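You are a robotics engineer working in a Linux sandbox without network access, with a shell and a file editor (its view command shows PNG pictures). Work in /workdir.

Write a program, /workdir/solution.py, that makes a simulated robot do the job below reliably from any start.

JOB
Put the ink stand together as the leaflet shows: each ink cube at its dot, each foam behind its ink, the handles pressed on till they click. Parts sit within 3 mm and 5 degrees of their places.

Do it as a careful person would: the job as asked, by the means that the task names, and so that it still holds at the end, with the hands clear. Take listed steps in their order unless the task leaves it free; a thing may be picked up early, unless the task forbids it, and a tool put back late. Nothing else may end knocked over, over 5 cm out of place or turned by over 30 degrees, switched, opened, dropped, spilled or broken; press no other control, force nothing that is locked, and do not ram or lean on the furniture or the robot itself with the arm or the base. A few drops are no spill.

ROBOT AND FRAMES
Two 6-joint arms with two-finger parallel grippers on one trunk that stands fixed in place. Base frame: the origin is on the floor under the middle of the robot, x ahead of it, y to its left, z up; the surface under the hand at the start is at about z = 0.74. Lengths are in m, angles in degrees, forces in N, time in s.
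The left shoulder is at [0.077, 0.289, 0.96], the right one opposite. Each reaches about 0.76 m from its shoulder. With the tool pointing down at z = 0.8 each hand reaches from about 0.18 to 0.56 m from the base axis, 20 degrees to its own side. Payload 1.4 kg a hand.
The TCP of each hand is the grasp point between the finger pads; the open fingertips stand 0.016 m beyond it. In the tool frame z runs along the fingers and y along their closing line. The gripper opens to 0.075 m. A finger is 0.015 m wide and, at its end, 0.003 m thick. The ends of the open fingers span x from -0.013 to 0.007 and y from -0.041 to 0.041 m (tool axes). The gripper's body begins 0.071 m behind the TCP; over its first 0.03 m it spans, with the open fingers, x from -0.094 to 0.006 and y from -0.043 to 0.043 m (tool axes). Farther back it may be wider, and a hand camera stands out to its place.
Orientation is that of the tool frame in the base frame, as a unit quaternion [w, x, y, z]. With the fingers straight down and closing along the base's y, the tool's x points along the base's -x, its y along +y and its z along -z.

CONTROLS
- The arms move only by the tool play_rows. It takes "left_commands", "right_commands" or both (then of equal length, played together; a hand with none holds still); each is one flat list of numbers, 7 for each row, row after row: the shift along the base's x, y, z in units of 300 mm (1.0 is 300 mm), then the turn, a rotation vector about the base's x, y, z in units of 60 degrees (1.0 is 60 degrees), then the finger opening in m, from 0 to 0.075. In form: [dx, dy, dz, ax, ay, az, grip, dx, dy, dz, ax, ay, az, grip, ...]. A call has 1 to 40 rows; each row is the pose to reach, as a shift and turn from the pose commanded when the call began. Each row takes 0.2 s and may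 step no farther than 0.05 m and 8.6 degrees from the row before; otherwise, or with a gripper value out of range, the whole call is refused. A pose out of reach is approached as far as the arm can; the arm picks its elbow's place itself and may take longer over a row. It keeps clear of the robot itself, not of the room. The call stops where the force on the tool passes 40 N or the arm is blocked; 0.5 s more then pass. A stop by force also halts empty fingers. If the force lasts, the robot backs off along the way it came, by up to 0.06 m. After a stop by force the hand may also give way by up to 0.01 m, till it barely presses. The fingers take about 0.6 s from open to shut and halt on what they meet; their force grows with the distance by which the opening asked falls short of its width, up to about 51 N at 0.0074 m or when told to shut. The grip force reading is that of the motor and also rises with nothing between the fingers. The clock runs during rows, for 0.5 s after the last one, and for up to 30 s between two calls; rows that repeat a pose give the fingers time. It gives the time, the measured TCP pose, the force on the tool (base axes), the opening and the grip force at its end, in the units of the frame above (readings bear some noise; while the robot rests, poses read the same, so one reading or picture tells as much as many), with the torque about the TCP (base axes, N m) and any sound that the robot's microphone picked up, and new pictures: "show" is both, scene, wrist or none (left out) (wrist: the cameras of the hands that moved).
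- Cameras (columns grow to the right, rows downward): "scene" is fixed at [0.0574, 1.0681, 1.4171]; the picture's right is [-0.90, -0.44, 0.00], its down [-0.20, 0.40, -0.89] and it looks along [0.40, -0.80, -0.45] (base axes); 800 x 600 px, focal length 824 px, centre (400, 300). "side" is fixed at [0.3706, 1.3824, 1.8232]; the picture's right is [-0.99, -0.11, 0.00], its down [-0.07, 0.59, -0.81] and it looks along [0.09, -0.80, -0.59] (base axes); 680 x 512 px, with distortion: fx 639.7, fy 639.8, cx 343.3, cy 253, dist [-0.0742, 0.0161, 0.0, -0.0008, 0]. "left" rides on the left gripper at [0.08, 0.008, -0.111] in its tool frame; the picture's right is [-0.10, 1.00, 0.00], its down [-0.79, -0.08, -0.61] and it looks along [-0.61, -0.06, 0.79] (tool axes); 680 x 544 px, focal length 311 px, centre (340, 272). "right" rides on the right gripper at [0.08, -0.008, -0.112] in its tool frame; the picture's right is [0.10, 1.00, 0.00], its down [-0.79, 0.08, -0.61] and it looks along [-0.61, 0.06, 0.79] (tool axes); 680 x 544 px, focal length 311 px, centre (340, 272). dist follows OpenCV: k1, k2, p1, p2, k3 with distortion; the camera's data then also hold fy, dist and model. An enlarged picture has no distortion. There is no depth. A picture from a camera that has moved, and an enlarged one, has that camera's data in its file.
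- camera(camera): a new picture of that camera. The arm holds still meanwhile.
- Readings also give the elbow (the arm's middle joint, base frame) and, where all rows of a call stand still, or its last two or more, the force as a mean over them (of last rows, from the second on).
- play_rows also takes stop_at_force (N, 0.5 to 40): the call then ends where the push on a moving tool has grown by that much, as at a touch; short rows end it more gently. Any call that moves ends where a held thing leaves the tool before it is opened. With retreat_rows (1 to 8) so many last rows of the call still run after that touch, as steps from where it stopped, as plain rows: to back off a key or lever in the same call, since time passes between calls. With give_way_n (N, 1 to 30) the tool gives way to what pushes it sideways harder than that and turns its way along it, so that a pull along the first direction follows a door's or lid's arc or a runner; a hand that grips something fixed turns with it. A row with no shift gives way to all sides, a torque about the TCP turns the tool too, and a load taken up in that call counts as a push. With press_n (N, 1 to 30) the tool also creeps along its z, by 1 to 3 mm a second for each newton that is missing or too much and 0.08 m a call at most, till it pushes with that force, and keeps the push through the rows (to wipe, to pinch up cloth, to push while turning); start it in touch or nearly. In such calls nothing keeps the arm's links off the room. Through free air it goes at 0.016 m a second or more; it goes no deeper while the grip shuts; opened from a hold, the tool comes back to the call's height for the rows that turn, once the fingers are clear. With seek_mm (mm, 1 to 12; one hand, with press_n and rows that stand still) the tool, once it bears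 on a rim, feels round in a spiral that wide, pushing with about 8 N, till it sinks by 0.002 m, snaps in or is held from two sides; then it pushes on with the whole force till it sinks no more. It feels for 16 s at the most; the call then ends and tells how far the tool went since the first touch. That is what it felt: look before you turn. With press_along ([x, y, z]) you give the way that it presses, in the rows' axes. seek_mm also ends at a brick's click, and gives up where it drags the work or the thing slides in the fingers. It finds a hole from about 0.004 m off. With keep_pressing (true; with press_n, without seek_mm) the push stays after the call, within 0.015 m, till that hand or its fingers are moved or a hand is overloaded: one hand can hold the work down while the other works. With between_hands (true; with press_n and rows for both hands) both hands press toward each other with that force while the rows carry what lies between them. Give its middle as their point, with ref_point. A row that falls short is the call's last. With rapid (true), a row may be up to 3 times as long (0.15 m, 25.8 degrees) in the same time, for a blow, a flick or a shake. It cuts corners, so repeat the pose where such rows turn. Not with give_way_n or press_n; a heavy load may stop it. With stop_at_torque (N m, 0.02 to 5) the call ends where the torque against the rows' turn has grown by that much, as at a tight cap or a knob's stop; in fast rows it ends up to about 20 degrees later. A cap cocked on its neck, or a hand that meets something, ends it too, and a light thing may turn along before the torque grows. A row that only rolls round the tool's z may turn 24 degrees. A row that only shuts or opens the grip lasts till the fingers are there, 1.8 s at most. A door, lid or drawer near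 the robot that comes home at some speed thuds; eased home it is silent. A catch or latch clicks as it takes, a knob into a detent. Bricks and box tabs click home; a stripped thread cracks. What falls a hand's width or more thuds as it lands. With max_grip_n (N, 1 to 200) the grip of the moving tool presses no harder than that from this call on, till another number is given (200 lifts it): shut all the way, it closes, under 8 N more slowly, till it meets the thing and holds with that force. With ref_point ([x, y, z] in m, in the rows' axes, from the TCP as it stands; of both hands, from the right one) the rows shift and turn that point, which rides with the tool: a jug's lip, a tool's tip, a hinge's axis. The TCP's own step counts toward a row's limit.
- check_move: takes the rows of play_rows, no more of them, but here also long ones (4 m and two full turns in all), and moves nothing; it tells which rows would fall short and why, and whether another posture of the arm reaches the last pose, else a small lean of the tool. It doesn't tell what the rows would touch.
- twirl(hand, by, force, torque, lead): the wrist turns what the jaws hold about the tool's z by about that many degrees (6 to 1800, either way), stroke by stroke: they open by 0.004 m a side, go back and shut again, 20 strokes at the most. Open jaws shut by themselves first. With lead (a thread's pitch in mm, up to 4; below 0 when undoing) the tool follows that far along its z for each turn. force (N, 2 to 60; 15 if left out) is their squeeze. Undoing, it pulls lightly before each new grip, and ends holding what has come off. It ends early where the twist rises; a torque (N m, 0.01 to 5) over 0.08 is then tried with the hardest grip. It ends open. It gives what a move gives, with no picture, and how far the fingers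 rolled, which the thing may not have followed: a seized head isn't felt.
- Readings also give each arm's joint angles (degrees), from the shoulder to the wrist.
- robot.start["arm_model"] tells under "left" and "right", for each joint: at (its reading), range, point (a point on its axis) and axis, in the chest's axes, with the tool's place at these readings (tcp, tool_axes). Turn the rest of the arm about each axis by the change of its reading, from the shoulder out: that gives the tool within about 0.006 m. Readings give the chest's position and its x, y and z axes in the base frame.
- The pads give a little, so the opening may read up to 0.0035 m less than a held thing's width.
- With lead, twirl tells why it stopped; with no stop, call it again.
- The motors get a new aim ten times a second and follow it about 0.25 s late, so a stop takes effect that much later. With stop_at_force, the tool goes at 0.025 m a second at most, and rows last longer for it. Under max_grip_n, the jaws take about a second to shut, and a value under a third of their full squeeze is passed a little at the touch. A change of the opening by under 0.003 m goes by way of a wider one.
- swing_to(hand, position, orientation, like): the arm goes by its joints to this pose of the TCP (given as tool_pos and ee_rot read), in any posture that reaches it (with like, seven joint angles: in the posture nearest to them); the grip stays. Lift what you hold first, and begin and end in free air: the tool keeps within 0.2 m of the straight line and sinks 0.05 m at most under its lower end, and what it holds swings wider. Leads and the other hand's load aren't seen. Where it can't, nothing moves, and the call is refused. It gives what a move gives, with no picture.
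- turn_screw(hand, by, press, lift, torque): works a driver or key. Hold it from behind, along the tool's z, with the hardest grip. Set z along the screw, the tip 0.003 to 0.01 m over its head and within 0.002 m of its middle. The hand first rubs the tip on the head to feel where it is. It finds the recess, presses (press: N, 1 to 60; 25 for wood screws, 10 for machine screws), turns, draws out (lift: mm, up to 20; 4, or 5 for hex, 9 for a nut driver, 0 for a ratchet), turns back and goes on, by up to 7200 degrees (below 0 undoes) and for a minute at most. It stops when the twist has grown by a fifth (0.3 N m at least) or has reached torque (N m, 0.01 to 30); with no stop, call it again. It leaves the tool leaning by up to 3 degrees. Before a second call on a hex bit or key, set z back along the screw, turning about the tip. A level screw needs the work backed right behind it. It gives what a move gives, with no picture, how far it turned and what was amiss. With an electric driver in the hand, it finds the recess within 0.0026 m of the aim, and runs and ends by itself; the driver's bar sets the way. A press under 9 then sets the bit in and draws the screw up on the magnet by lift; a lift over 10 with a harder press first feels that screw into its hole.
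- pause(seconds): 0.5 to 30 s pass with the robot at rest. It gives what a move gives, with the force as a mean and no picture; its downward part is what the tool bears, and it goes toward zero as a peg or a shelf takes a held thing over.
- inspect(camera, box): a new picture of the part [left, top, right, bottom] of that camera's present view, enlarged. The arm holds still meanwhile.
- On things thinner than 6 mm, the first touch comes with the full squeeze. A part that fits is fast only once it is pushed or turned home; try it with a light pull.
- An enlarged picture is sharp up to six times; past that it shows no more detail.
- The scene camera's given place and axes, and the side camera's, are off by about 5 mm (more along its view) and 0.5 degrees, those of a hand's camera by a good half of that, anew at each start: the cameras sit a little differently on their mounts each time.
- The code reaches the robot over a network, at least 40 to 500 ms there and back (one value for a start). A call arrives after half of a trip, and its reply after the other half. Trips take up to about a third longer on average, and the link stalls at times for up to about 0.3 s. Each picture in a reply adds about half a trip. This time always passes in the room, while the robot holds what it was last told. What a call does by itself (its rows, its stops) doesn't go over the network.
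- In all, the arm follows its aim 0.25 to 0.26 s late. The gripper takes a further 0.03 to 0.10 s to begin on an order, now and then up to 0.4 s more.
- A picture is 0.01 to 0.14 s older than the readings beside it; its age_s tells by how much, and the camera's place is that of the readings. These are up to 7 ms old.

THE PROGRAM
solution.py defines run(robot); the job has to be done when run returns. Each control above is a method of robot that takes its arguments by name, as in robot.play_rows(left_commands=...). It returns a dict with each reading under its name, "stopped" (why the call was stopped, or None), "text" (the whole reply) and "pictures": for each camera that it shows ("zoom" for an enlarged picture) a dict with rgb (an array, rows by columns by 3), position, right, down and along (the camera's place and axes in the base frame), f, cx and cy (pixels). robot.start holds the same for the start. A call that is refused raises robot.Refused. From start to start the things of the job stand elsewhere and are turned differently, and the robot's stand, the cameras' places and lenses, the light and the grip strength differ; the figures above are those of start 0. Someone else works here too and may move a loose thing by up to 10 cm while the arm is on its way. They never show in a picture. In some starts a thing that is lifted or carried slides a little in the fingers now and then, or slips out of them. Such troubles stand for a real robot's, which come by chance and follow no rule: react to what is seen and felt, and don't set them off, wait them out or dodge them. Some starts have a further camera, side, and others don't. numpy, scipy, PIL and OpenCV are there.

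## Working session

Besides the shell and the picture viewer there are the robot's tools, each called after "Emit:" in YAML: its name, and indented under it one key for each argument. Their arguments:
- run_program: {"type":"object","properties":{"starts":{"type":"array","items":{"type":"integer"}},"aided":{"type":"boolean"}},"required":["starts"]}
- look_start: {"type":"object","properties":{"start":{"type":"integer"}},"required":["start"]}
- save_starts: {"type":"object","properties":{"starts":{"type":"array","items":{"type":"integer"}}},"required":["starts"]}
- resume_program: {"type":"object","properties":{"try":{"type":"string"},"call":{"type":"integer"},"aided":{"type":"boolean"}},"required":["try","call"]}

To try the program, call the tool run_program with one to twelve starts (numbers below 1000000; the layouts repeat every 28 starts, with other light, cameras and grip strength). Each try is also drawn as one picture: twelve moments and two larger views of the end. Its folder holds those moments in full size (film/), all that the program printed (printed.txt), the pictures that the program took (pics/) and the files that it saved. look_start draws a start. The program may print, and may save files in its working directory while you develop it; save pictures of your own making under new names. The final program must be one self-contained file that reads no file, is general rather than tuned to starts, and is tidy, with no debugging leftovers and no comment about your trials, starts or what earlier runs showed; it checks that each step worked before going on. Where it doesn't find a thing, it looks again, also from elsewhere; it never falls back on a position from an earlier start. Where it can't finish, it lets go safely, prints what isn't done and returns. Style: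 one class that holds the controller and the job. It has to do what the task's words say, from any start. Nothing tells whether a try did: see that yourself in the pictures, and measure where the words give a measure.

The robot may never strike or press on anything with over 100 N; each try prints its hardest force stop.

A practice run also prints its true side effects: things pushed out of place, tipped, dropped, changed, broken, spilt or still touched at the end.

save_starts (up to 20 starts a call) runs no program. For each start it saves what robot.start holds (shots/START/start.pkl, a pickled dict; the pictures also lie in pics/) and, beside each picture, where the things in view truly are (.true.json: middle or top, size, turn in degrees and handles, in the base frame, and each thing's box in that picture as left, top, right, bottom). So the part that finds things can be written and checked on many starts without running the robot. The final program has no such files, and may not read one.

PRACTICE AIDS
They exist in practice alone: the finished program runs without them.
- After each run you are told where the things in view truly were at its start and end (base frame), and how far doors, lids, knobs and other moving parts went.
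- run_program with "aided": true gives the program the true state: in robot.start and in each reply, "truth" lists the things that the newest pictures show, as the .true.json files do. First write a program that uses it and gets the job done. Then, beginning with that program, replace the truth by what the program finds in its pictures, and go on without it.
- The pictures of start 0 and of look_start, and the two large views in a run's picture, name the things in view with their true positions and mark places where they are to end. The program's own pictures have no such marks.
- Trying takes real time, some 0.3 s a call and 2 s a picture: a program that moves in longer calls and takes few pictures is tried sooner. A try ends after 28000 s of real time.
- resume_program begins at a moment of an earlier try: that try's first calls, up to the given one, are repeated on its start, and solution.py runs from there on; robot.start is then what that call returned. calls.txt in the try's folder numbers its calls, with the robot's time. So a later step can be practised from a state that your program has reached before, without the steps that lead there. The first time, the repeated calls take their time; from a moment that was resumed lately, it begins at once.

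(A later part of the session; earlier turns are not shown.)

```bash
cd /workdir/dev; sed -n 1,450p job.py
```

```text
from model import *


# ---------------------------------------------------------------- the job

ROW_UNITS = np.r_[[0.3] * 3, [np.radians(60)] * 3]
# How far a thing may have moved from one picture to the next.
LEVEL = spread((0.6, 0.6, 0.01), (0.01, 0.01, 0.8))
ASKEW = spread(0.8, 1.5)
IN_HAND = spread((1.0, 0.4, 1.0), (0.7, 2.0, 0.7))
MODEL_NOISE = spread(0.8, 0.15)
MOST_SAG = spread(7, 1.5)
SEATED = spread((2.4, 2.4, 2), (4, 4, 8))
# Points to look at, from the middle of the base (m).
VIEWPOINTS = [(0.03, -0.16), (0.03, 0.16), (0.08, -0.24), (0.05, 0.24), (-0.06, -0.22), (-0.06, 0.22),
              (-0.1, 0), (0.1, 0)]
# A camera judges distance least well, so further tries at a seat are shifted along its view (mm).
NUDGES = (0, 0, 1.5, -1.5, 0, 3, -3)
SQUASHED = 0.975
STOP_COST = 2.5
MOST_TRIES = 12


class Trouble(Exception):
    """A step has not worked out."""


class InkStandJob:
    """Drives the two arms and puts the ink stand together."""

    def __init__(self, robot):
        self.robot = robot
        self.state = dict(robot.start)
        self.arms = [self.make_arm(hand) for hand in ("right", "left")]
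        self.busy, self.in_work, self.clicks = self.arms[0], None, 0
        self.table, self.plinth = (body(kind, frame(TABLE * Z)) for kind in ("table", "plinth"))
        self.base = self.board = None
        self.fixtures, self.parts, self.dots = [], [], [None] * len(ROW)

    # ------------------------------------------------------------ where the hands are

    def make_arm(self, hand):
        arm = arm_geometry(self.state["arm_model"][hand], np.array(self.state["chest position"]))
        arm.hand, arm.held, arm.sightings, arm.sag, arm.calibrated = hand, None, [], np.zeros(6), False
        arm.aim, arm.grip = self.reading(arm), min(self.opening(arm), OPEN)
        arm.mount = inv(arm.aim) @ make_view(self.state["pictures"][hand]).told
        arm.causes, arm.doubt = np.zeros(24), np.eye(24)
        return arm

    def call(self, control, **arguments):
        try:
            reply = getattr(self.robot, control)(**arguments)
        except self.robot.Refused as refusal:
            raise Trouble(f"{control} was refused: {refusal}") from refusal
        self.state.update(reply)
        if re.search(r"heard:.*(snap|click)", reply["text"]):
            self.take_in_click()
        return reply

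    def reading(self, arm):
        pose = frame(self.state[f"{arm.hand}_tool_pos"])
        pose[:3, :3] = Rotation.from_quat(np.roll(self.state[f"{arm.hand}_ee_rot"], -1)).as_matrix()
        return pose

    def opening(self, arm):
        return self.state[f"{arm.hand}_opening"]

    def error_at(self, arm, read):
        """How far the tool truly lies from where it is read, as learnt from the pictures so far."""
        error = error_terms(arm, read) @ arm.causes
        if arm.sightings:
            last = arm.sightings[-1]
            error += (last.error - last.terms @ arm.causes) * np.exp(-(distance(read, last.read) / 0.1) ** 2)
        return error

    def doubt_at(self, arm, read):
        terms = error_terms(arm, read)
        return np.sqrt(np.diag(terms @ arm.doubt @ terms.T) + MODEL_NOISE ** 2)

    def learn(self, arm, read, tool, covariance):
        arm.sightings = [s for s in arm.sightings if distance(s.read, read) > 0.02]
        arm.sightings.append(Record(read=read, error=gap(read, tool), terms=error_terms(arm, read),
                                    weight=1 / (np.diag(covariance) + MODEL_NOISE ** 2)))
        arm.doubt = np.linalg.inv(np.eye(24) + sum(s.terms.T * s.weight @ s.terms for s in arm.sightings))
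        arm.causes = arm.doubt @ sum(s.terms.T @ (s.weight * s.error) for s in arm.sightings)

    def true_for(self, arm, read):
        return moved(read, self.error_at(arm, read))

    def read_for(self, arm, tool, rounds=3):
        read = tool
        for _ in range(rounds):
            read = moved(tool, -self.error_at(arm, read))
        return read

    def tool(self, arm):
        return self.true_for(arm, self.reading(arm))

    # ------------------------------------------------------------ moving

    def play(self, arm, aims, **options):
        """Send the arm through these commanded poses."""
        for first in range(0, len(aims), 40):
            chunk = aims[first:first + 40]
            rows = [np.r_[gap(arm.aim, aim) / ROW_UNITS, arm.grip] for aim in chunk]
            reply = self.call("play_rows", **{f"{arm.hand}_commands": np.ravel(rows).tolist()}, **options)
            arm.aim = chunk[-1]
            if reply["stopped"] or "out of reach" in reply["text"]:
                arm.aim = self.reading(arm)
                raise Trouble(f"the {arm.hand} arm was stopped: {reply['stopped'] or 'out of reach'}")

    def set_grip(self, arm, opening, **options):
        arm.grip = float(np.clip(opening, 0, OPEN))
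        self.play(arm, [arm.aim], **options)

    def note_sag(self, arm, share):
        """Learn how far the hand trails its command; more than MOST_SAG means that it rests on something."""
        arm.sag = np.clip(arm.sag + share * (gap(self.reading(arm), arm.aim) - arm.sag), -MOST_SAG, MOST_SAG)

    def reachable(self, arm, tool):
        return self.true_for(arm, within_reach(arm, self.read_for(arm, tool), 3.0))

    def move(self, arm, tool, pace=0.02):
        """Go straight to a pose that is near."""
        aim = moved(self.read_for(arm, tool), arm.sag)
        self.play(arm, straight(arm.aim, aim, pace) + [aim])

    def rise(self, arm, height):
        self.move(arm, self.reachable(arm, shifted(self.tool(arm), height * MM * Z)), 0.012)

    def come_down(self, arm, tool, points, tolerance, tries):
        """Lower the hand to a pose, again and again till the soft joints bring some points down true."""
        clicks = self.clicks
        for attempt in range(tries):
            aim = moved(self.read_for(arm, tool), arm.sag)
            above = shifted(aim, 9 * MM * Z)
            self.play(arm, straight(arm.aim, above, 0.015) + straight(above, aim, 0.005) + [aim])
            self.note_sag(arm, 0.8 if attempt == 0 else 0.5)
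            miss = (apply(tool, points) - apply(self.tool(arm), points)) * (1, 1, 0.3)
            if self.clicks > clicks or np.abs(miss).max() < tolerance * MM * (1 + 0.15 * attempt):
                return

    def push(self, arm, free, beyond):
        """Go down by so many mm, and then bear down by so many more without sliding off sideways."""
        low = shifted(arm.aim, -free * MM * Z)
        aim = moved(low, -beyond * MM * yielding(arm, low, arm.held.grasp[:3, 3]))
        self.play(arm, straight(arm.aim, low, 0.005) + straight(low, aim, 0.005) + [aim])

    def hand_solids(self, tool, opening, load=None):
        pieces = [*gripper(tool, opening), Record(shape=HAND_CAMERA, pose=tool)]
        return placed_solids(pieces + ([at_pose(load, tool @ load.grasp)] if load else []))

    def things(self, *left_out):
        """All that is known to be in the room."""
        return [item for item in self.fixtures + self.parts
                if not item.lost and all(item is not other for other in left_out)]

    def obstacles(self, *left_out):
        return placed_solids([self.table, self.plinth, *self.things(*left_out)])

    def travel(self, arm, goal):
        """Go to a pose by the lowest way that clears everything."""
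        obstacles, opening = self.obstacles(arm.held), max(arm.grip, self.opening(arm))

        def room(read):
            return clearance(self.hand_solids(self.true_for(arm, read), opening, arm.held), obstacles)

        start, end = arm.aim, moved(self.read_for(arm, goal), arm.sag)
        if posture(arm, end).margin < 0:
            raise Trouble(f"the {arm.hand} arm can't reach its goal")
        wanted = min(14 * MM, room(start) - 2 * MM, room(end) - 2 * MM)
        for height in min(start[2, 3], end[2, 3]) + np.arange(0, 0.24, 0.02):
            up, over = (within_reach(arm, shifted(pose, (height - pose[2, 3]) * Z)) if height > pose[2, 3] else pose
                        for pose in (start, end))
            across = swung(arm, up, over)
            if all(room(pose) > wanted for pose in across):
                break
        self.play(arm, straight(start, up) + across + straight(over, end, 0.02) + [end])
        self.note_sag(arm, 0.5)

    def park(self, arm):
        aside = pointing((0.27, 1.1 * arm.foot[1], 0.95))
        if distance(arm.aim, aside) > 0.04:
            self.travel(arm, self.true_for(arm, aside))

    def turn_to(self, arm):
        """Let this arm work, with the other one out of its way."""
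        for other in self.arms:
            if other is not arm:
                self.park(other)
        self.busy = arm

    # ------------------------------------------------------------ seeing

    def pictures(self, arm, spots=()):
        """The hand camera's picture, and an enlarged one of each spot (a point and a radius)."""
        views = [make_view(self.call("camera", camera=arm.hand)["pictures"][arm.hand])]
        camera, size = self.tool(arm) @ arm.mount, np.array(views[0].rgb.shape[1::-1])
        for point, radius in spots:
            half = size * np.clip(radius * views[0].f / np.linalg.norm(point - camera[:3, 3]) / size[1], 0.1, 0.3)
            centre = np.clip(project(views[0], camera, point), half, size - half)
            box = [int(round(value)) for value in (*(centre - half), *(centre + half))]
            views.append(make_view(self.call("inspect", camera=arm.hand, box=box)["pictures"]["zoom"]))
        return views

    def calibrate(self, arm):
        """Find how the camera sits on the hand, from where the open fingers show."""
        views = self.pictures(arm, [(self.tool(arm)[:3, 3], 42 * MM)])
        fingers = [Record(**{**vars(finger), "rides": False}) for finger in gripper(np.eye(4), self.opening(arm))[:2]]
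        shifts = np.array(list(itertools.product(np.arange(-15, 15.1, 1.2), repeat=3))) * MM
        score = sum(rate_shifts(views[0], arm.mount, finger, [], shifts, 3) for finger in fingers)
        fits = []
        for _ in range(4):
            shift = shifts[score.argmax()]
            score[np.linalg.norm(shifts - shift, axis=1) < 3 * MM] = 0
            loose = may_move(None, frame(arm.mount[:3, 3]), spread(6, 0.1), np.r_[-shift, 0, 0, 0])
            fits.append(fit(views, arm.mount, fingers, [], [loose], (8, 5, 5, 3, 2)))
        best = max(fits, key=lambda result: result.support.mean())
        if best.support.mean() > 0.66:
            arm.mount, arm.calibrated, arm.sightings = best.camera, True, []

    def find_camera(self, arm, view, things, hand):
        """Where the hand truly is, as a step from where it is thought to be; none if too little is in view."""
        tool, doubt = self.tool(arm), self.doubt_at(arm, self.reading(arm))
        camera, axes = tool @ arm.mount, frame(tool[:3, 3])
        lines = visible_lines(camera, things, hand)
        if len(image_lines(view, camera, lines)[0]) < 30:
            return np.zeros(6)

        def refined(guess, reaches):
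            loose = may_move(None, axes, doubt, gap(tool, guess @ inv(arm.mount)))
            result = fit([view], camera, things, hand, [loose], reaches)
            return np.sum(result.support * result.seen) / max(result.seen.sum(), 40), loose.step

        found = [refined(camera, (6, 4, 3, 2))]
        if found[0][0] < 0.7:
            swing = np.clip(3 * np.degrees(doubt[3:].max()), 2.4, 9.6)
            shifts = (-24, -12, 0, 12, 24) if doubt[:3].max() > 8 * MM else (-5, 0, 5)
            guesses = rough_cameras(view, camera, lines, swing, shifts, 4)
            found += [refined(guess, (8, 5, 3, 2)) for guess in guesses]
        support, step = max(found, key=lambda entry: entry[0])
        if support < 0.5:
            raise Trouble(f"the {arm.hand} camera doesn't show the stand")
        return step

    def reseat(self):
        """Draw what is seated back toward where it was put; only the base and the bar have room to wander."""
        for item in self.things():
            if item.placed:
                home = place_of(item.seat) @ item.play
                item.pose = moved(home, 0.8 * (item.kind in ("base", "bar")) * gap(home, item.pose))

    def look(self, arm, spots=()):
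        """Take a picture, and bring the places of the hand and of all in view up to date."""
        views = self.pictures(arm, spots)
        read, tool, load = self.reading(arm), self.tool(arm), arm.held
        self.reseat()

        def hand_at(pose):
            if load:
                load.pose = pose @ load.grasp
            return gripper(pose, self.opening(arm))

        step = self.find_camera(arm, views[0], self.things(load), hand_at(tool) + [load] * bool(load))
        sight = Record(views=views, camera=moved(tool, step) @ arm.mount, hand=hand_at(moved(tool, step)))
        self.follow_parts(arm, sight)
        hand, things = hand_at(tool), self.things()
        loose = [may_move(None, frame(tool[:3, 3]), self.doubt_at(arm, read), step)]
        for index, item in enumerate(things):
            if item.doubt is not None:
                axes = tool @ frame(PAD) if item is load else frame(item.pose[:3, 3])
                loose.append(may_move(index, axes, item.doubt))
        result = fit(views, tool @ arm.mount, things, hand, loose, (3, 2, 2))
        tool = result.camera @ inv(arm.mount)
        self.learn(arm, read, tool, result.covariance[:6, :6])
        sight.camera, sight.hand = result.camera, hand_at(tool)
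        for item, pose, seen, support in zip(things, result.poses, result.seen, result.support):
            item.seen, item.support, item.shown = seen, support, seen > 8 and support > 0.5
            if item.shown and item.doubt is not None:
                item.pose = unspun(item, pose)
        if load:
            load.grasp = inv(tool) @ load.pose
        return sight

    def follow_parts(self, arm, sight):
        """Search the picture for the loose parts that aren't where they were thought to be."""
        things, still = self.things(), may_move(None, sight.camera, spread(0.01, 0.01))
        check = fit(sight.views[:1], sight.camera, things, sight.hand, [still], (2,))
        for item, seen, support in zip(things, check.seen, check.support):
            near = np.linalg.norm((item.pose - sight.camera)[:3, 3]) < 0.33
            if item is arm.held:
                self.follow_load(sight, item, sight.camera @ inv(arm.mount))
            elif item.kind in PARTS and not item.placed and near and seen > 12 and support < 0.6:
                self.follow_resting(sight, item, seen, support)

    def refits(self, sight, part, starts, seeds, shifts, deviation):
        """Fits of a part to the pictures: from some poses, and from the likeliest shifts of some seed poses."""
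        others = sight.hand + self.things(part)
        guesses = likely_poses(sight.views[0], sight.camera, part, others, seeds, shifts, 3, 4)
        return [fit_body(sight.views, sight.camera, at_pose(part, pose), others, deviation)
                for pose in [*starts, *guesses]]

    def follow_load(self, sight, part, tool):
        """A held part can slide along the pads, most likely downward, and turn between them."""
        unmoved = fit_body(sight.views, sight.camera, part, sight.hand + self.things(part), spread(0.3, 0.5), (2,))
        if unmoved.firmness > 0.4:
            return
        pivot, down = tool @ frame(PAD), unit(tool[2, 1] * tool[:3, 1] - Z)
        starts = [shifted(part.pose, drop * MM * down) for drop in np.arange(0, 13, 2)]
        seeds = [pivot @ frame(pitch=pitch) @ inv(pivot) @ part.pose for pitch in range(-32, 33, 4)]
        shifts = grid(tool[:3, 0], tool[:3, 2], 14 * MM, MM)

        def worth(result):
            slide = gap(pivot, unspun(part, result.pose) @ inv(part.pose) @ pivot)
            slide[2] *= 0.3 if slide[2] < 0 else 1
            return 40 * result.support + 10 * result.firmness - np.sum((slide / spread(2.5, 5)) ** 2)

        best = max(self.refits(sight, part, starts, seeds, shifts, spread(1.2, 2.5)), key=worth)
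        if best.support > 0.55 and best.firmness > unmoved.firmness:
            part.pose = unspun(part, best.pose)
            part.grasp = inv(tool) @ part.pose

    def follow_resting(self, sight, part, seen, support):
        """A resting part can be pushed; one that has just left the hand can also lie askew."""
        seeds, shifts = [swivelled(part, yaw=yaw) for yaw in (-8, 0, 8)], grid(X, Y, 12 * MM, MM)
        fits = self.refits(sight, part, [part.pose], seeds, shifts, spread((3, 3, 0.01), (0.01, 0.01, 5)))
        best, doubt = max(fits, key=lambda result: result.merit), part.doubt
        if best.support < 0.6 and part.unsettled:
            seeds = [shifted(swivelled(part, pitch=pitch, roll=roll), lift * MM * Z)
                     for lift in (2, 6) for pitch in (-14, 0, 14) for roll in (-14, 0, 14)]
            askew = max(self.refits(sight, part, [part.pose], seeds, shifts, spread(3, 6)), key=lambda result: result.merit)
            if askew.support > best.support + 0.15:
                best, doubt = askew, ASKEW
        if best.support > max(0.55, support + 0.1) and best.merit > merit_of(support, seen) + 3:
            part.pose, part.doubt = unspun(part, best.pose), doubt
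        elif support < 0.35 and seen > 20:
            part.lost, part.shown = True, False
            self.find_again(part, self.lying_level(sight, part.kind, PARTS[part.kind].rests[:1], [part.pose]))

    def floor_under(self, point, solids):
        """The height of the topmost of some level solids at a place."""
        return max([TABLE] + [piece.high[2] for piece in solids
                              if np.all(piece.normals @ (*point[:2], piece.high[2] - 2 * MM) + piece.levels < 0)])

    def floors(self, part=None):
        """The solids on which a part can lie."""
        return placed_solids([item for item in self.things(part) if item.kind in ("board", "base", "stops", "bar")])

    def colour_of(self, sight, item):
        others = [*sight.hand, *self.things(item), body(item.kind, item.pose, -MM)]
        return colour_at(sight.views[0], sight.camera, apply(item.pose, PARTS[item.kind].skin), others)

    def confirmed(self, sight, kind, guesses, doubt=LEVEL, least=0.68):
        """The parts of a kind that show at guessed poses and aren't known yet, the surest first."""
        others, found, kept = sight.hand + self.things(), [], []
        freedom = spread((5, 5, 0.01), (0.01, 0.01, 8)) if doubt is LEVEL else spread(8, 12)
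        for pose in guesses:
            result = pull_in(sight.views, sight.camera, body(kind, pose), others, freedom)
            item = body(kind, result.pose)
            item.colour, item.merit, item.doubt = self.colour_of(sight, item), result.merit, doubt
            if result.support > least and result.seen > 12 and is_inky(item.colour) == (kind in INKED):
                found.append(item)
        for item in sorted(found, key=lambda entry: -entry.merit):
            known = [other for other in self.things() if other.kind in PARTS and other.kind != "bar"] + kept
            if clearance(placed_solids([item]), placed_solids(known)) > -3 * MM:
                kept.append(item)
        return kept

    def guesses(self, sight, kind, ways, centre, radius):
        """The likeliest poses in a picture for a part that lies in one of some ways, near a place."""
        view, floors, found = sight.views[0], self.floors(), []
        cells = np.r_[centre[:2], BASE_TOP] + grid(X, Y, radius, 0.05)
        pixels = project(view, sight.camera, cells)
        near = np.linalg.norm(cells - sight.camera[:3, 3], axis=1) < 0.45
        cells = cells[near & np.all((pixels > -20) & (pixels < np.array(view.rgb.shape[1::-1]) + 20), 1)]
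        for way in ways:
            yaws = yaw_of(self.board.pose) + yaws_for(kind, way, 5 if kind == "bar" else 15)
            seeds = [frame((x, y, self.floor_under((x, y), floors)), yaw) @ way
                     for x, y, _ in cells if 0.2 < x < 0.78 for yaw in yaws]
            found += likely_poses(view, sight.camera, body(kind, way), sight.hand, seeds,
                                  grid(X, Y, 26 * MM, 2 * MM), 3, 18 if len(ways) < 4 else 4)
        return found

    def landings(self, sight, kind, guesses):
        """Guessed poses, moved along the line of sight on to each floor that could bear them."""
        floors, landed = [*placed_solids([self.table]), *self.floors()], []
        for pose, height in itertools.product(guesses, {round(piece.high[2], 4) for piece in floors}):
            item = body(kind, pose)
            way = middle_of(item) - sight.camera[:3, 3]
            pose = shifted(pose, way * (height - lowest_of(item)) / min(way[2], -0.01))
            if -4 * MM < clearance(placed_solids([body(kind, pose)]), floors) < 0.1 * MM:
                landed.append(pose)
        return landed

    def lying_level(self, sight, kind, ways, known=()):
        guesses = self.guesses(sight, kind, ways, self.board.pose[:3, 3], 0.5)
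        return self.confirmed(sight, kind, [*known, *self.landings(sight, kind, [*known, *guesses])])

    def lying_askew(self, sight, kind, centre):
        roll = 0.35 if kind == "bar" else 1
        tips = [{}] + [{axis: angle * share} for axis, share in (("pitch", 1), ("roll", roll)) for angle in (-36, -18, 18, 36)]
        ways = [resting(kind, frame(**tip) @ rest) for rest in PARTS[kind].rests for tip in tips]
        return self.confirmed(sight, kind, self.guesses(sight, kind, ways, centre, 0.05), ASKEW, 0.72)

    def find_again(self, part, found):
        """Take the first of some finds that has its colour to be a lost part."""
        for item in found:
            if part.kind not in INKED or abs(hue_of(item.colour) - hue_of(part.colour)) < 22:
                part.pose, part.doubt, part.lost, part.shown = item.pose, item.doubt, False, True
                return

    def look_from_afar(self, point, reach, arm=None, spots=()):
        """Look at a point from so far off, with the fingers open and out of the way."""
        arm = arm or min(self.arms, key=lambda candidate: np.linalg.norm(candidate.foot - point))
        self.turn_to(arm)
        back = frame(-reach * frame(pitch=-16)[:3, 2] - arm.mount[:3, 3])
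        options = [pointing(point, 0, lean) @ back for lean in range(14, 50, 3)]
        arm.grip = OPEN
        self.travel(arm, max(options, key=lambda tool: min(posture(arm, self.read_for(arm, tool)).margin, 8)))
        if not arm.calibrated:
            self.calibrate(arm)
        return self.look(arm, spots)

    def search_for(self, part):
        """Look for a part where it was last seen, then from elsewhere."""
        last = np.r_[middle_of(part)[:2], BASE_TOP]
        elsewhere = sorted((apply(self.board.pose, (x, y, 0)) for x, y in VIEWPOINTS),
                           key=lambda point: np.linalg.norm(point - last))
        seats = [place_of(other.seat) for other in self.of_kind(part.kind) if other.seat]
        for number, point in enumerate([last, *elsewhere]):
            with suppress(Trouble):
                sight = self.look_from_afar(point, 0.25, spots=[(last, 70 * MM)])
                part.lost = not part.shown
                if part.lost:
                    self.find_again(part, self.lying_level(sight, part.kind, PARTS[part.kind].rests, [part.pose, *seats]))
                if part.lost and number < 3:
                    self.find_again(part, self.lying_askew(sight, part.kind, last))
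                if not part.lost:
                    return
        part.tries += 3
        raise Trouble(f"the {part.kind} wasn't found")

    # ------------------------------------------------------------ finding the kit

    def add(self, item, doubt):
        item.doubt, item.lost, item.shown, item.unsettled = doubt, False, True, False
        item.placed, item.seat, item.play, item.grasp = False, None, np.eye(4), np.eye(4)
        item.tries, item.tried = 0, []
        (self.parts if item.kind in PARTS else self.fixtures).append(item)
        return item
```

```bash
cd /workdir/dev; sed -n 451,880p job.py
```

```text
    def of_kind(self, kind):
        return [part for part in self.parts if part.kind == kind]

    def find_stand(self):
        """Find the base on its board, in the fixed camera's picture or else in a hand's."""
        kit = Record(shape=joined(SHAPES["base"], SHAPES["board"]), blind=0, rides=False)
        seeds = [frame((x, y, BASE_TOP), yaw) for x in (0.42, 0.58) for y in (-0.24, -0.08, 0.08, 0.24)
                 for yaw in range(-36, 37, 4)]
        hands = [piece for arm in self.arms for piece in gripper(self.reading(arm), self.opening(arm))]
        for camera in ("scene", "scene", "right", "left"):
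            view = make_view(self.call("camera", camera=camera)["pictures"][camera])
            others = [] if camera == "scene" else hands
            for pose in likely_poses(view, view.told, kit, others, seeds, grid(X, Y, 0.08, 0.006), 5, 4, 160):
                result = fit_body([view], view.told, at_pose(kit, pose), others,
                                  spread((20, 20, 5), (0.7, 0.7, 4)), (8, 5, 3, 2))
                if result.support > 0.6:
                    return frame((*result.pose[:2, 3], BASE_TOP), yaw_of(result.pose))
        raise Trouble("the base wasn't found")

    def take_stock(self, sight, anywhere):
        """Note the parts and the dots that a picture shows; parts with a holder are sought there first."""
        for kind, count in COUNTS.items():
            homes = [self.board.pose @ frame(np.array(home) * MM) for home in HOMES.get(kind, [])]
            found = self.confirmed(sight, kind, homes, least=0.4)
            if (anywhere or not homes) and not found and len(self.of_kind(kind)) < count:
                found = self.lying_level(sight, kind, PARTS[kind].rests[:1])
            for item in found[:count - len(self.of_kind(kind))]:
                self.add(item, LEVEL)
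        for index, y in enumerate(ROW):
            points = apply(self.base.pose, rings((3, 0), centre=(DOT_X, y, 0)))
            colour = colour_at(sight.views[0], sight.camera, points, sight.hand)
            if is_inky(colour):
                self.dots[index] = hue_of(colour)

    def survey(self):
        pose = self.find_stand()
        self.board = self.add(body("board", pose, -2 * MM), None)
        self.base = self.add(body("base", pose), spread((0.5, 0.5, 0.01), (0.01, 0.01, 0.2)))
        self.base.placed, self.base.seat = True, seat_on(self.board, (0, 0, 0), 0)
        self.add(body("stops", pose, 0), None)
        for number, (x, y) in enumerate(VIEWPOINTS):
            with suppress(Trouble):
                again = number >= len(self.arms)
                sight = self.look_from_afar(apply(pose, (x, y, 0)), 0.27 if again else 0.32, self.arms[int(y > 0)])
                self.take_stock(sight, again)
            complete = len(self.parts) == sum(COUNTS.values()) and None not in self.dots
            if complete and all(arm.calibrated for arm in self.arms):
                return
        if not complete:
            raise Trouble("not all parts and dots were found")

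    def by_colour(self, kind):
        """The parts of a kind in the order of the dots that they belong to."""
        parts = sorted(self.of_kind(kind), key=lambda part: hue_of(part.colour))
        return [parts[rank] for rank in np.argsort(np.argsort(self.dots))]

    def assign_seats(self):
        """Give the parts their seats, and put them in the order of the work."""
        cubes, foams, bar = self.by_colour("cube"), self.by_colour("foam"), self.of_kind("bar")[0]
        uprights, handles = (sorted(self.of_kind(kind), key=lambda part: part.pose[1, 3])
                             for kind in ("upright", "handle"))
        for y, cube, foam in zip(ROW, cubes, foams):
            cube.seat = seat_on(self.base, (POCKET_X, y, 0), POCKET_DEPTH)
            foam.seat = seat_on(bar, (0, y, BAR_HEIGHT), WELL_DEPTH)
        for y, upright in zip(SIDES, uprights):
            upright.seat = seat_on(self.base, (SLOT_X, y, 0), TENON)
        bar.seat = seat_on(self.base, (SLOT_X, 0, SHOULDER), TENON)
        self.parts = [*cubes, *uprights, bar, *foams[::-1], *handles[::-1]]

    # ------------------------------------------------------------ planning

    def effort(self, arm, tool):
        """What it costs the arm to work at a pose; infinite where it can't."""
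        lean = 180 - tilt_of(tool)
        if lean > 62 or tool[1, 1] < -0.3 or posture(arm, tool).margin < -12:
            return np.inf
        read = self.read_for(arm, tool, 1)
        margin = min(posture(arm, shifted(read, lift * Z)).margin for lift in (0, 0.025))
        if margin < 2:
            return np.inf
        return max(0, 12 - margin) ** 2 / 50 + max(0, lean - 40) ** 2 / 25 + 0.3 * tool[0, 1] ** 2

    def bad_luck(self, part, arm, tool):
        """A hold that has been tried on a part before is less likely to work."""
        return sum(other is arm and distance(tool, tried) < 0.02 for other, tried in part.tried) ** 2 / 2

    def crowding(self, tool, opening, obstacles):
        room = clearance(self.hand_solids(tool, opening * MM), obstacles, 6 * MM)
        return np.inf if room < 0.5 * MM else (6 * MM - room) / (3 * MM)

    def holds(self, part, pose):
        """Tool poses that take hold of a part at a pose, each with its width and its cost."""
        facts, floors, bar = PARTS[part.kind], self.floors(part), part.kind == "bar"
        for turn, spot in itertools.product(facts.alike, facts.grips):
            closing, point = (pose @ turn @ spot.pose)[:3, 1::2].T
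            if abs(closing[2]) > 0.72 or closing[1] < -0.3 or point[2] < apply(pose, facts.middle)[2] - 8 * MM:
                continue
            yaw, slope = np.degrees([np.arctan2(-closing[0], closing[1]), np.arcsin(closing[2])])
            lowest = max(point[2] - 6 * MM, self.floor_under(point, floors) + 3 * MM)
            for lean, roll in itertools.product(range(-40, 56, 5), range(-12, 13, 3) if bar else [0]):
                tool = frame(yaw=yaw, roll=slope + roll) @ pointing((0, 0, 0), 0, lean)
                position = np.r_[(point - apply(tool, PAD))[:2], lowest - fingertips(tool, spot.width)[:, 2].min()]
                cost = (lean / (15 if bar or lean < 0 else 25)) ** 2 + (roll / 8) ** 2 + (slope / 20) ** 2 + spot.cost
                yield Record(tool=shifted(tool, position), width=spot.width, cost=cost)

    def picks(self, part, pose):
        """The holds that a hand can reach and has room for, the easiest first."""
        around, picks = self.obstacles(part), []
        for hold, arm in itertools.product(self.holds(part, pose), self.arms):
            cost = hold.cost + self.effort(arm, hold.tool) + self.bad_luck(part, arm, hold.tool)
            if cost < np.inf:
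                extra, opening = min((self.crowding(hold.tool, hold.width + 2 * room, around) + (9 - room) / 4,
                                      hold.width + 2 * room) for room in (9, 4))
                picks.append(Record(arm=arm, tool=hold.tool, width=hold.width, opening=opening * MM, cost=cost + extra))
        return sorted(picks, key=lambda pick: pick.cost)

    def plan(self, part, pose, picks, seat):
        """The easiest way for one hand to take a part from a pose to a seat."""
        around, beside = self.obstacles(part), placed_solids(self.things(part, seat.on, *self.fixtures))
        best = Record(cost=np.inf)
        for pick, turn in itertools.product(picks, PARTS[part.kind].alike):
            if pick.cost >= best.cost:
                break
            grasp = inv(pick.tool) @ pose @ turn
            end = placing(part, seat, grasp)
            cost = pick.cost + self.effort(pick.arm, end)
            if cost < best.cost:
                cost += self.crowding(end, pick.width + 12, beside)
            if cost < best.cost and self.crowding(shifted(end, 5 * MM * Z), pick.width + 12, around) < np.inf:
                best = Record(**{**vars(pick), "cost": cost}, seat=seat, pose=pose @ turn, grasp=grasp)
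        return best

    def stages(self, part, tipped):
        """Free places on the table that both hands reach; a tipped part may also be laid down there."""
        rests = PARTS[part.kind].rests
        ways = [frame(yaw=yaw) @ rest for rest in rests for yaw in yaws_for(part.kind, rest, 45)]
        obstacles = placed_solids(self.things(part))
        for way, depths in itertools.product(ways, [(0.35,), (0.31,)]) if tipped else [(ways[0], (0.35, 0.31))]:
            places = [frame((x, y, TABLE), yaw_of(self.board.pose)) @ way
                      for x in depths for y in (0, 0.07, -0.07, 0.14, -0.14)]
            rooms = [clearance(placed_solids([at_pose(part, place)]), obstacles) for place in places]
            if max(rooms) > 5 * MM:
                yield Record(on=self.board, offset=inv(self.board.pose) @ places[np.argmax(rooms)], sink=0)

    def route(self, part):
        """The first carry on the easiest way to a part's seat, by stops on the table if need be.

        A part that lies askew can't be gripped exactly enough to go straight to its seat.
        """
        goal, *stops = (Record(end=end, cost=np.inf) for end in (part.seat, *self.stages(part, tilt_of(part.pose) > 45)))
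        here, pose = Record(cost=0, first=None), part.pose
        while here is not goal:
            picks = self.picks(part, pose)
            for there in [goal] * bool(here.first or part.doubt is not ASKEW) + stops:
                toll = here.cost + STOP_COST * (there is not goal)
                if toll < min(there.cost, goal.cost):
                    plan = self.plan(part, pose, picks, there.end)
                    if toll + plan.cost < there.cost:
                        there.cost, there.first = toll + plan.cost, here.first or plan
            here = min([goal, *stops], key=lambda stop: stop.cost)
            if here.cost == np.inf:
                part.lost, part.shown = True, False
                raise Trouble(f"no hand can take the {part.kind} where it lies")
            stops, pose = [stop for stop in stops if stop is not here], place_of(here.end)
        return goal.first

    # ------------------------------------------------------------ handling

    def holds_load(self, arm):
        return arm.held and 0.4 * arm.held.width * MM < self.opening(arm) < (arm.held.width + 5) * MM

    def take(self, part, plan):
        """Pick a part up as planned, and see how it sits in the hand."""
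        arm, part.pose = plan.arm, plan.pose
        self.turn_to(arm)
        arm.grip = min(plan.opening, OPEN)

        def hold(height):
            return shifted(part.pose @ inv(plan.grasp), height * MM * Z)

        def look_at_it(spots=()):
            self.look(arm, spots)
            part.lost = not part.shown
            if part.lost or np.any(np.abs(gap(plan.pose, part.pose)) > spread(8, 15)):
                raise Trouble(f"the {part.kind} isn't where it was")

        part.tried.append((arm, hold(0)))
        depth = depth_of(part, hold(0))
        self.travel(arm, self.reachable(arm, hold(depth + 18)))
        look_at_it([(middle_of(part), 45 * MM)])
        self.move(arm, self.reachable(arm, hold(depth + 6)))
        self.move(arm, hold(9))
        look_at_it()
        self.come_down(arm, hold(0), PAD, 1.2, 3)
        self.set_grip(arm, 0, max_grip_n=PARTS[part.kind].squeeze)
        self.play(arm, [arm.aim] * 2)
        part.grasp = inv(self.tool(arm)) @ part.pose
        part.grasp[1, 3] = plan.grasp[1, 3]
        arm.held, part.rides, part.width = part, True, plan.width
        if part.kind == "foam":
            part.scale, part.shape, part.doubt = SQUASHED, foam_shape(SQUASHED), spread((5, 1, 5), 2)
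            self.look_at_load(arm)
        part.doubt = spread((1.0, 0.7, 1.0), (4 if part.kind == "bar" else 1.5, 2.0, 2.0))
        self.rise(arm, 28)
        arm.sag = np.zeros(6)
        self.note_sag(arm, 0.7 if part.kind == "bar" else 0.3)
        self.look_at_load(arm)

    def look_at_load(self, arm, seat=None):
        """Check that the hand holds its part, and look closely at the part or at its seat."""
        part = arm.held
        if not self.holds_load(arm):
            raise Trouble(f"the {part.kind} isn't in the hand")
        former = part.grasp
        self.look(arm, self.spots_on(part, seat) if seat else
                  [(apply(self.tool(arm) @ former, PARTS[part.kind].middle), 45 * MM)])
        if not part.shown:
            raise Trouble(f"the {part.kind} doesn't show in the hand")
        part.doubt = IN_HAND
        if part.kind == "foam":
            self.allow_for_squash(part, arm.mount[:3, 3], former)

    def spots_on(self, part, seat):
        return [(foot + (seat.sink + 10) * MM * Z, 48 * MM) for foot in apply(place_of(seat), PARTS[part.kind].feet)]

    def allow_for_squash(self, foam, eye, former):
        """A gripped foam looks smaller, which must not be taken for its having moved away from the eye."""
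        tool = foam.pose @ inv(foam.grasp)
        now, before = (tool[:3, :3] @ (apply(grasp, PARTS["foam"].middle) - eye) for grasp in (foam.grasp, former))
        scale = np.clip(foam.scale * (before[:2] @ now[:2]) / (now[:2] @ now[:2]), 0.93, 1.01)
        foam.pose = shifted(foam.pose, (scale / foam.scale - 1) * now)
        foam.grasp, foam.scale, foam.shape = inv(tool) @ foam.pose, scale, foam_shape(scale)

    def over(self, arm, seat, height):
        """The tool pose that holds its load so many mm over the mouth of a seat."""
        return shifted(placing(arm.held, seat, arm.held.grasp), (seat.sink + height) * MM * Z)

    def left_to_go(self, part, nudge=0):
        """How far aside of its seat and how far above it a part was last seen, in mm."""
        feet = PARTS[part.kind].feet
        off = (apply(part.pose, feet) - apply(place_of(part.seat), feet) - nudge) / MM
        return np.linalg.norm(off[:, :2], axis=1).max(), off[:, 2].max()

    def has_entered(self, part):
        """Whether a held part is in its seat; the fingers keep a foam from going far into its well."""
        aside, above = self.left_to_go(part)
        return part.kind != "handle" and (above < part.seat.sink - 2.5 and aside < 4
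                                          or part.kind == "foam" and above < 6 and aside < 1.3)

    def slide_in(self, arm, nudge):
        """Lower a part into its hole, and push on if it sticks halfway."""
        part, seat = arm.held, arm.held.seat
        self.come_down(arm, shifted(self.over(arm, seat, 2.5), nudge), apply(part.grasp, PARTS[part.kind].feet), 0.6, 6)
        self.push(arm, seat.sink + 2.5, 3)
        self.look_at_load(arm, seat)
        if 5 < self.left_to_go(part)[1] < seat.sink - 2:
            self.push(arm, 0, 7)
            self.look_at_load(arm, seat)

    def press_on(self, arm, nudge):
        """Set a handle on the middle of its foam and press till it clicks."""
        part = arm.held
        for allowed in (1.2, 1.4, 1.7):
            self.come_down(arm, shifted(self.over(arm, part.seat, 4.5), nudge), part.grasp[:3, 3], 0.6, 5)
            self.look_at_load(arm, part.seat)
            aside, above = self.left_to_go(part, nudge)
            if part.kind != "handle" or aside < allowed:
                break
        for free in (max(above, 0), 0, 0):
            if part.kind == "handle" and aside < allowed:
                self.push(arm, free, 4)
        self.look_at_load(arm, part.seat)

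    def take_in_click(self):
        """The handle in hand has clicked on a foam: from now on the two are one part."""
        handle, self.clicks = self.in_work, self.clicks + 1
        if handle and handle.kind == "handle" and self.of_kind("foam"):
            pose = self.tool(self.busy) @ handle.grasp if handle is self.busy.held else handle.pose
            foam = min(self.of_kind("foam"), key=lambda part: np.linalg.norm(middle_of(part) - pose[:3, 3]))
            self.parts = [part for part in self.parts if part is not foam]
            handle.kind, handle.shape, handle.seat, handle.colour = "dauber", SHAPES["dauber"], foam.seat, foam.colour
            handle.pose, handle.grasp = (each @ frame(-FOAM_HEIGHT * MM * Z) for each in (pose, handle.grasp))

    def insert(self, arm):
        """Bring what the hand holds into its seat, and let go of it there."""
        part = arm.held
        self.travel(arm, self.reachable(arm, self.over(arm, part.seat, 16)))
        self.look_at_load(arm, part.seat)
        for size in NUDGES:
            self.move(arm, self.over(arm, part.seat, 7), 0.01)
            self.look_at_load(arm, part.seat)
            nudge = size * MM * unit((part.pose - self.tool(arm) @ arm.mount)[:3, 3] * (1, 1, 0))
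            if not self.has_entered(part):
                (self.press_on if part.kind == "handle" else self.slide_in)(arm, nudge)
            if self.has_entered(part):
                return self.let_go(arm, part.seat)
        raise Trouble(f"the {part.kind} didn't go into its place")

    def set_down(self, arm, stage):
        """Stand what the hand holds on the table, and let go of it there."""
        self.travel(arm, self.reachable(arm, self.over(arm, stage, 14)))
        with suppress(Trouble):
            self.look_at_load(arm, stage)
        self.come_down(arm, self.over(arm, stage, 3), PAD, 2, 1)
        self.push(arm, 3, 3)
        self.let_go(arm, stage)

    def drop_load(self, arm, pose):
        """Take the hand's part to be no longer held, but at a pose."""
        part, arm.held, arm.sag = arm.held, None, np.zeros(6)
        part.pose, part.shape, part.doubt = pose, SHAPES[part.kind], LEVEL
        part.rides, part.unsettled, part.shown = False, True, False

    def let_go(self, arm, seat):
        """Ease off, open the fingers, draw back and see where the part has come to rest."""
        part, pose = arm.held, place_of(seat)
        if not seat.sink:
            pose[:2, 3] = (self.tool(arm) @ part.grasp)[:2, 3]
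        self.drop_load(arm, pose)
        self.play(arm, straight(arm.aim, self.reading(arm), 0.01))
        self.set_grip(arm, (part.width + 14) * MM, max_grip_n=200)
        self.rise(arm, depth_of(part, self.tool(arm)) + 14)
        self.look(arm, self.spots_on(part, seat))

    def recover(self):
        """Free the hand after some trouble: what it still holds goes on the table."""
        arm, part = self.busy, self.busy.held
        for _ in range(3):
            with suppress(Trouble):
                self.play(arm, [arm.aim] * 4)
                if not self.holds_load(arm):
                    break
                self.rise(arm, 25)
                return self.set_down(arm, self.easiest_stage(arm))
        if arm.held:
            self.drop_load(arm, self.tool(arm) @ part.grasp)
            part.pose[2, 3] += self.floor_under(middle_of(part), self.floors(part)) - lowest_of(part)
            part.lost = True
        with suppress(Trouble):
            self.set_grip(arm, max(arm.grip, self.opening(arm) + 12 * MM), max_grip_n=200)
            self.rise(arm, 40)

    def easiest_stage(self, arm):
        part, obstacles = arm.held, self.obstacles(arm.held)

        def cost(stage):
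            tool = self.over(arm, stage, 5)
            return self.effort(arm, tool) + self.crowding(tool, part.width + 12, obstacles)

        return min((Record(on=stage.on, offset=stage.offset @ turn, sink=0)
                    for stage in self.stages(part, True) for turn in PARTS[part.kind].alike), key=cost)

    # ------------------------------------------------------------ the steps

    def note_if_seated(self, part):
        """Count a part as placed if it was seen in its seat."""
        for turn in PARTS[part.kind].alike if part.shown and part.kind != "handle" else []:
            if np.all(np.abs(gap(place_of(part.seat), part.pose @ turn)) < SEATED):
                part.pose, part.placed, part.unsettled, part.doubt = part.pose @ turn, True, False, LEVEL
                part.play = inv(place_of(part.seat)) @ part.pose
                return

    def note_missing(self):
        """Parts that the last picture should have shown in their seats, and didn't, must be seen to again."""
        topped = any(part.placed and part.shown and part.kind in ("bar", "foam", "dauber") for part in self.parts)
        for part in self.parts:
            if part.placed and part.seen > 20 and part.support < 0.4 and not (topped and part.kind in HOMES):
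                part.placed, part.unsettled = False, True

    def advance(self, part):
        """Carry a part to its seat, or one stop nearer to it."""
        if part.kind == "handle":
            part.seat = seat_on(self.of_kind("foam")[0], (0, 0, FOAM_HEIGHT), 0)
        if part.lost or part.unsettled and not part.shown:
            self.search_for(part)
            self.look(self.busy, [(middle_of(part), 45 * MM)])
            self.note_missing()
        self.note_if_seated(part)
        if part.placed:
            return
        plan = self.route(part)
        self.take(part, plan)
        if plan.seat is part.seat:
            self.insert(plan.arm)
        else:
            self.set_down(plan.arm, plan.seat)
        self.note_if_seated(part)

    def assemble(self):
        """Work through the leaflet's steps; a part that keeps failing waits for the others of its step."""
        steps = list(PARTS)
        while waiting := [part for part in self.parts if not part.placed]:
            part = self.in_work = min(waiting, key=lambda item: (steps.index(item.kind), item.tries // 4))
            if part.tries >= MOST_TRIES:
                raise Trouble(f"the {part.kind} couldn't be put in its place")
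            part.tries += 1
            try:
                self.advance(part)
            except Trouble as trouble:
                print(f"Trying again: {trouble}.")
                self.recover()

    def check_stand(self):
        """Look the whole stand over, and tell whether all is still in place."""
        with suppress(Trouble):
            self.look_from_afar(apply(self.base.pose, (0, 0, 0.04)), 0.24, self.busy)
            self.note_missing()
        return all(part.placed for part in self.parts)

    def run(self):
        try:
            self.survey()
            self.assign_seats()
            self.assemble()
            if not self.check_stand():
                self.assemble()
            print("The ink stand is together.")
        except Trouble as trouble:
            left = [part.kind for part in self.parts if not part.placed]
            print(f"Not finished: {trouble}. Not in place: {', '.join(left) or 'all parts'}.")
        for arm in sorted(self.arms, key=lambda candidate: candidate is not self.busy):
            with suppress(Trouble):
                self.park(arm)


def run(robot):
    InkStandJob(robot).run()
```

```bash
cd /workdir/dev; cp job.py job_v5.py; cp model.py model_v5.py; cp geo.py geo_v5.py; cp fit.py fit_v5.py; ./build.sh; python3 -m pyflakes ../solution.py 2>&1 | head; awk 'length>120{print FILENAME": "FNR": "length}' geo.py fit.py model.py job.py
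python3 - <<'E'
import ast,re,collections
s=open('/workdir/solution.py').read()
t=ast.parse(s)
names=[]
for n in ast.walk(t):
    if isinstance(n,(ast.FunctionDef,ast.ClassDef)): names.append(n.name)
for n in t.body:
    if isinstance(n,ast.Assign):
        for x in ast.walk(n.targets[0]):
            if isinstance(x,ast.Name): names.append(x.id)
    if isinstance(n,(ast.Import,ast.ImportFrom)):
        names+= [a.asname or a.name for a in n.names]
for k in names:
    c=len(re.findall(r'\b'+k+r'\b',s))
    if c<2: print('unused',k)
# attributes stored but never read
st=collections.Counter();ld=collections.Counter()
for n in ast.walk(t):
    if isinstance(n,ast.Attribute):
        (st if isinstance(n.ctx,ast.Store) else ld)[n.attr]+=1
    if isinstance(n,ast.Call) and getattr(n.func,'id','')=='Record':
        for k in n.keywords:
            if k.arg: st[k.arg]+=1
print('never read',[k for k in st if not ld[k]])
# unused args / locals
for n in ast.walk(t):
    if isinstance(n,ast.FunctionDef):
        loads={x.id for x in ast.walk(n) if isinstance(x,ast.Name) and isinstance(x.ctx,ast.Load)}
        stores={x.id for x in ast.walk(n) if isinstance(x,ast.Name) and isinstance(x.ctx,ast.Store)}|{a.arg for a in n.args.args}
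        u=stores-loads-{'_','self'}
        if u: print(n.name,u)
E
cat x6.py; cat probe.py | head -120
```

```text
python3.13: No module named pyflakes
model.py: 99: 129
model.py: 101: 168
job.py: 331: 124
job.py: 401: 127
job.py: 435: 122
job.py: 601: 121
unused pose_step
unused ray_hit
unused __init__
unused least_squares
never read []
class Dropper(Probe):
    armed=False;kinds=('foam','handle');share=1.0
    def insert(s,arm):
        p=arm.held
        if not hasattr(s,'rng'): s.rng=np.random.default_rng(int(abs(s.state['left_tool_pos'][0])*1e6)+s.calls)
        s.armed=p.kind in s.kinds and not getattr(p,'dropped',False) and s.rng.random()<s.share
        p.dropped=True
        return super().insert(arm)
    def play(s,arm,aims,**kw):
        if not s.armed: return super().play(arm,aims,**kw)
        s.armed=False;k=int(s.rng.integers(1,len(aims)));p=arm.held
        aims=(aims+[aims[-1]]*3)[:k+3]
        rows=[np.r_[gap(arm.aim,a)/ROW_UNITS,0 if i<k else min(.075,(p.width+14)*MM)] for i,a in enumerate(aims)]
        s.call('play_rows',**{f'{arm.hand}_commands':np.ravel(rows).tolist()},max_grip_n=200)
        arm.aim=s.reading(arm);log(' * DROP',p.kind,'row',k,fp(s.tool(arm)@p.grasp))
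        raise Trouble('dropped on purpose')
    def search_for(s,part):
        n=s.n;t=time.process_time()
        try: super().search_for(part)
        finally:
            log(' * search',part.kind,'LOST' if part.lost else 'found',f'looks {n+1}-{s.n} cpu={time.process_time()-t:.0f}','ASKEW' if part.doubt is ASKEW else '',fp(part.pose))
def run(robot):
    Dropper(robot).run()
import pickle, time, os
_log=open('log.txt','w')
def log(*a):
    print(*a,file=_log,flush=True)
def f6(v):
    v=np.asarray(v);return '['+' '.join(f'{x*1000:.1f}' for x in v[:3])+' | '+' '.join(f'{x:.1f}' for x in np.degrees(v[3:]))+']'
def fp(p):
    import warnings;warnings.simplefilter('ignore')
    e=Rotation.from_matrix(p[:3,:3]).as_euler('ZYX',degrees=True)
    return '('+' '.join(f'{x*1000:.1f}' for x in p[:3,3])+' | '+' '.join(f'{x:.1f}' for x in e)+')'
def overlay(view,camera,bodies,others):
    im=view.rgb[...,::-1].copy();im=(255*(im/255.)**.7).astype(np.uint8)
    rows,px,n,l=image_lines(view,camera,visible_lines(camera,bodies,others))
    for p in px: cv2.circle(im,tuple(np.round(p*16).astype(int)),10,(0,255,255),-1,cv2.LINE_AA,4)
    return im
_ti=Trouble.__init__
def _logged(s,m): log(' * TROUBLE',m);_ti(s,m)
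Trouble.__init__=_logged
class Probe(InkStandJob):
    n=0;calls=0;truth={}
    def call(s,control,**kw):
        s.calls+=1;r=super().call(control,**kw)
        if r.get('truth'): s.truth=r['truth']
        for line in r['text'].split('\n'):
            if line and not line.startswith(('time_s','left_','right_','left joints','right joints','chest','pic','Pic','truth')) and (control not in('camera','inspect') or 'heard' in line): log('   TEXT',s.calls,line[:300])
        return r
    def play(s,arm,aims,**kw):
        try: return super().play(arm,aims,**kw)
        finally:
            rd=s.reading(arm)
            log(f"  play#{s.calls} t={s.state['time_s']:.1f} {arm.hand[0]} n={len(aims)} read",' '.join(f'{x*1000:.1f}' for x in rd[:3,3]),'lag',f6(gap(arm.aim,rd)),'op',round(s.opening(arm)*1000,1),'F',s.state[arm.hand+'_wrist_force'],kw or '')
    def calibrate(s,arm):
        m=arm.mount;super().calibrate(arm);log('calib',arm.hand,arm.calibrated,f6(gap(m,arm.mount)))
    def snapshot(s):
        st={k:x for k,x in vars(s).items() if k not in('robot','state')};st['state']={k:x for k,x in s.state.items() if k!='pictures'};return st
    def pictures(s,arm,spots=()):
        v=super().pictures(arm,spots)
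        pickle.dump((s.snapshot(),arm,spots,[(cv2.imencode('.png',x.rgb,[16,1])[1],x.told,x.f,x.centre) for x in v]),open(f'S{s.n:03d}.pkl','wb'))
        return v
    def true_of(s,i):
        T=s.truth['things'] if isinstance(s.truth,dict) else s.truth
        for t in T:
            if t['name']=='ink stand base': s.tb=np.array(t['centre'])+.011*Z
        if hasattr(s,'tb'):
            k='handle' if i.kind=='dauber' else i.kind
            c=apply(inv(s.base.pose),apply(i.pose,PARTS[k].middle+(.015*Z if i.kind=='dauber' else 0)))
            c2=[(np.linalg.norm(np.array(t['centre'])-s.tb-c),t) for t in T if k in t['name']]
            if c2:
                t=min(c2,key=lambda e:e[0])[1];log('     truth',i.kind,'est-true',((c-np.array(t['centre'])+s.tb)*1000).round(1),'tilt',t['tilt'],round(tilt_of(i.pose),1))
    def look(s,arm,spots=()):
        before=s.tool(arm);t=time.process_time();old={id(i):(i.grasp if i is arm.held else i.pose).copy() for i in s.fixtures+s.parts};s.n+=1
        sight=super().look(arm,spots)
        log(f'look{s.n} #{s.calls} {arm.hand[0]} cpu={time.process_time()-t:.1f} surprise',f6(gap(before,s.tool(arm))),' '.join(f'{i.kind[:3]}{i.support:.2f}/{i.seen:.0f}'+('!LOST' if i.lost else '') for i in s.fixtures+s.parts if getattr(i,'seen',0)>8))
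        for i in s.fixtures+s.parts:
            g=gap(old[id(i)],i.grasp if i is arm.held else i.pose)
            big=np.abs(g[:3]).max()>4e-3 or np.abs(g[3:]).max()>.1
            if i is arm.held or np.abs(g[:3]).max()>1e-3: log(' * BIG' if big else '    ','held' if i is arm.held else 'moved',i.kind,f6(g),fp(i.pose),f'look{s.n}')
        if s.truth and s.in_work: s.true_of(s.in_work)
        for k,v in enumerate(sight.views):
            cv2.imwrite(f'L{s.n:03d}_{k}.jpg',overlay(v,sight.camera,s.things(),sight.hand))
        return sight
    def confirmed(s,sight,kind,g,*a,**k):
        r=super().confirmed(sight,kind,g,*a,**k)
        if g: log(f'spot {kind} n={len(g)}','ASKEW' if a and a[0] is ASKEW else '',*[f'\n      {fp(i.pose)} {i.merit:.0f} {None if i.colour is None else (i.colour.round(),round(hue_of(i.colour)))}' for i in r])
        return r
    def advance(s,part):
        pickle.dump((s.snapshot(),None,None,[]),open(f'A{s.calls:03d}.pkl','wb'));t=time.process_time()
        log('ADVANCE',part.kind,'try',part.tries,'call',s.calls,'look',s.n)
        try: super().advance(part)
        finally: log(' * end',part.kind,'placed' if part.placed else 'NOT PLACED',f6(gap(place_of(part.seat),part.pose)),f'{getattr(part,"support",0):.2f} cpu={time.process_time()-t:.0f}')
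    def take(s,part,v):
        t=v.pose@inv(v.grasp);e=place_of(v.seat)@inv(v.grasp)
        def ang(t): return f'yaw {np.degrees(np.arctan2(-t[0,1],t[1,1])):.0f} lean {np.degrees(np.arctan2(-t[2,0],-t[2,2])):.0f}'
        log('PLAN',part.kind,v.arm.hand,f'cost {v.cost:.2f}',ang(t),'->',ang(e),'w',v.width,'STAGE' if v.seat is not part.seat else '',fp(v.pose));super().take(part,v)
    def come_down(s,arm,tool,points,tol,tries):
        c=s.calls;super().come_down(arm,tool,points,tol,tries)
        log('   down x%d'%(s.calls-c),((apply(tool,points)-apply(s.tool(arm),points)).ravel()*1000).round(1))
    def slide_in(s,arm,nudge):
        p=arm.held;super().slide_in(arm,nudge);log(' * slid',f6(gap(place_of(p.seat),p.pose)),s.has_entered(p),f'{p.scale:.3f}' if p.kind=='foam' else '')
    def press_on(s,arm,nudge):
        p=arm.held;super().press_on(arm,nudge);log(' * pressed',p.kind,f6(gap(place_of(p.seat),p.pose)),s.has_entered(p))
    def check_stand(s):
        r=super().check_stand();log(' * check',' '.join(f'{i.kind[:3]}{i.support:.2f}/{i.seen:.0f}'+('' if i.placed else '!!') for i in s.parts));return r
def fix(j):
    j.plinth=body('plinth',frame(TABLE*Z))
    if j.base and not j.base.placed: j.base.placed,j.base.seat,j.base.play=True,seat_on(j.board,(0,0,0),0),np.eye(4)
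    for i in j.fixtures+j.parts:
        i.tried=getattr(i,'tried',[])
        i.shape=i.shape if i.rides and i.kind=='foam' else SHAPES[i.kind]
        for d in (LEVEL,ASKEW):
            if i.doubt is not None and np.array_equal(i.doubt,d): i.doubt=d
def restore(robot,run,name,cls=None):
    st,arm,spots,vs=pickle.load(open(f'/workdir/runs/{run}/{name}.pkl','rb'))
    j=Probe.__new__(cls or Probe);vars(j).update(st);j.robot=robot;j.state.update(robot.start)
    fix(j)
    return j,arm,spots
def run(robot):
    Probe(robot).run()
```

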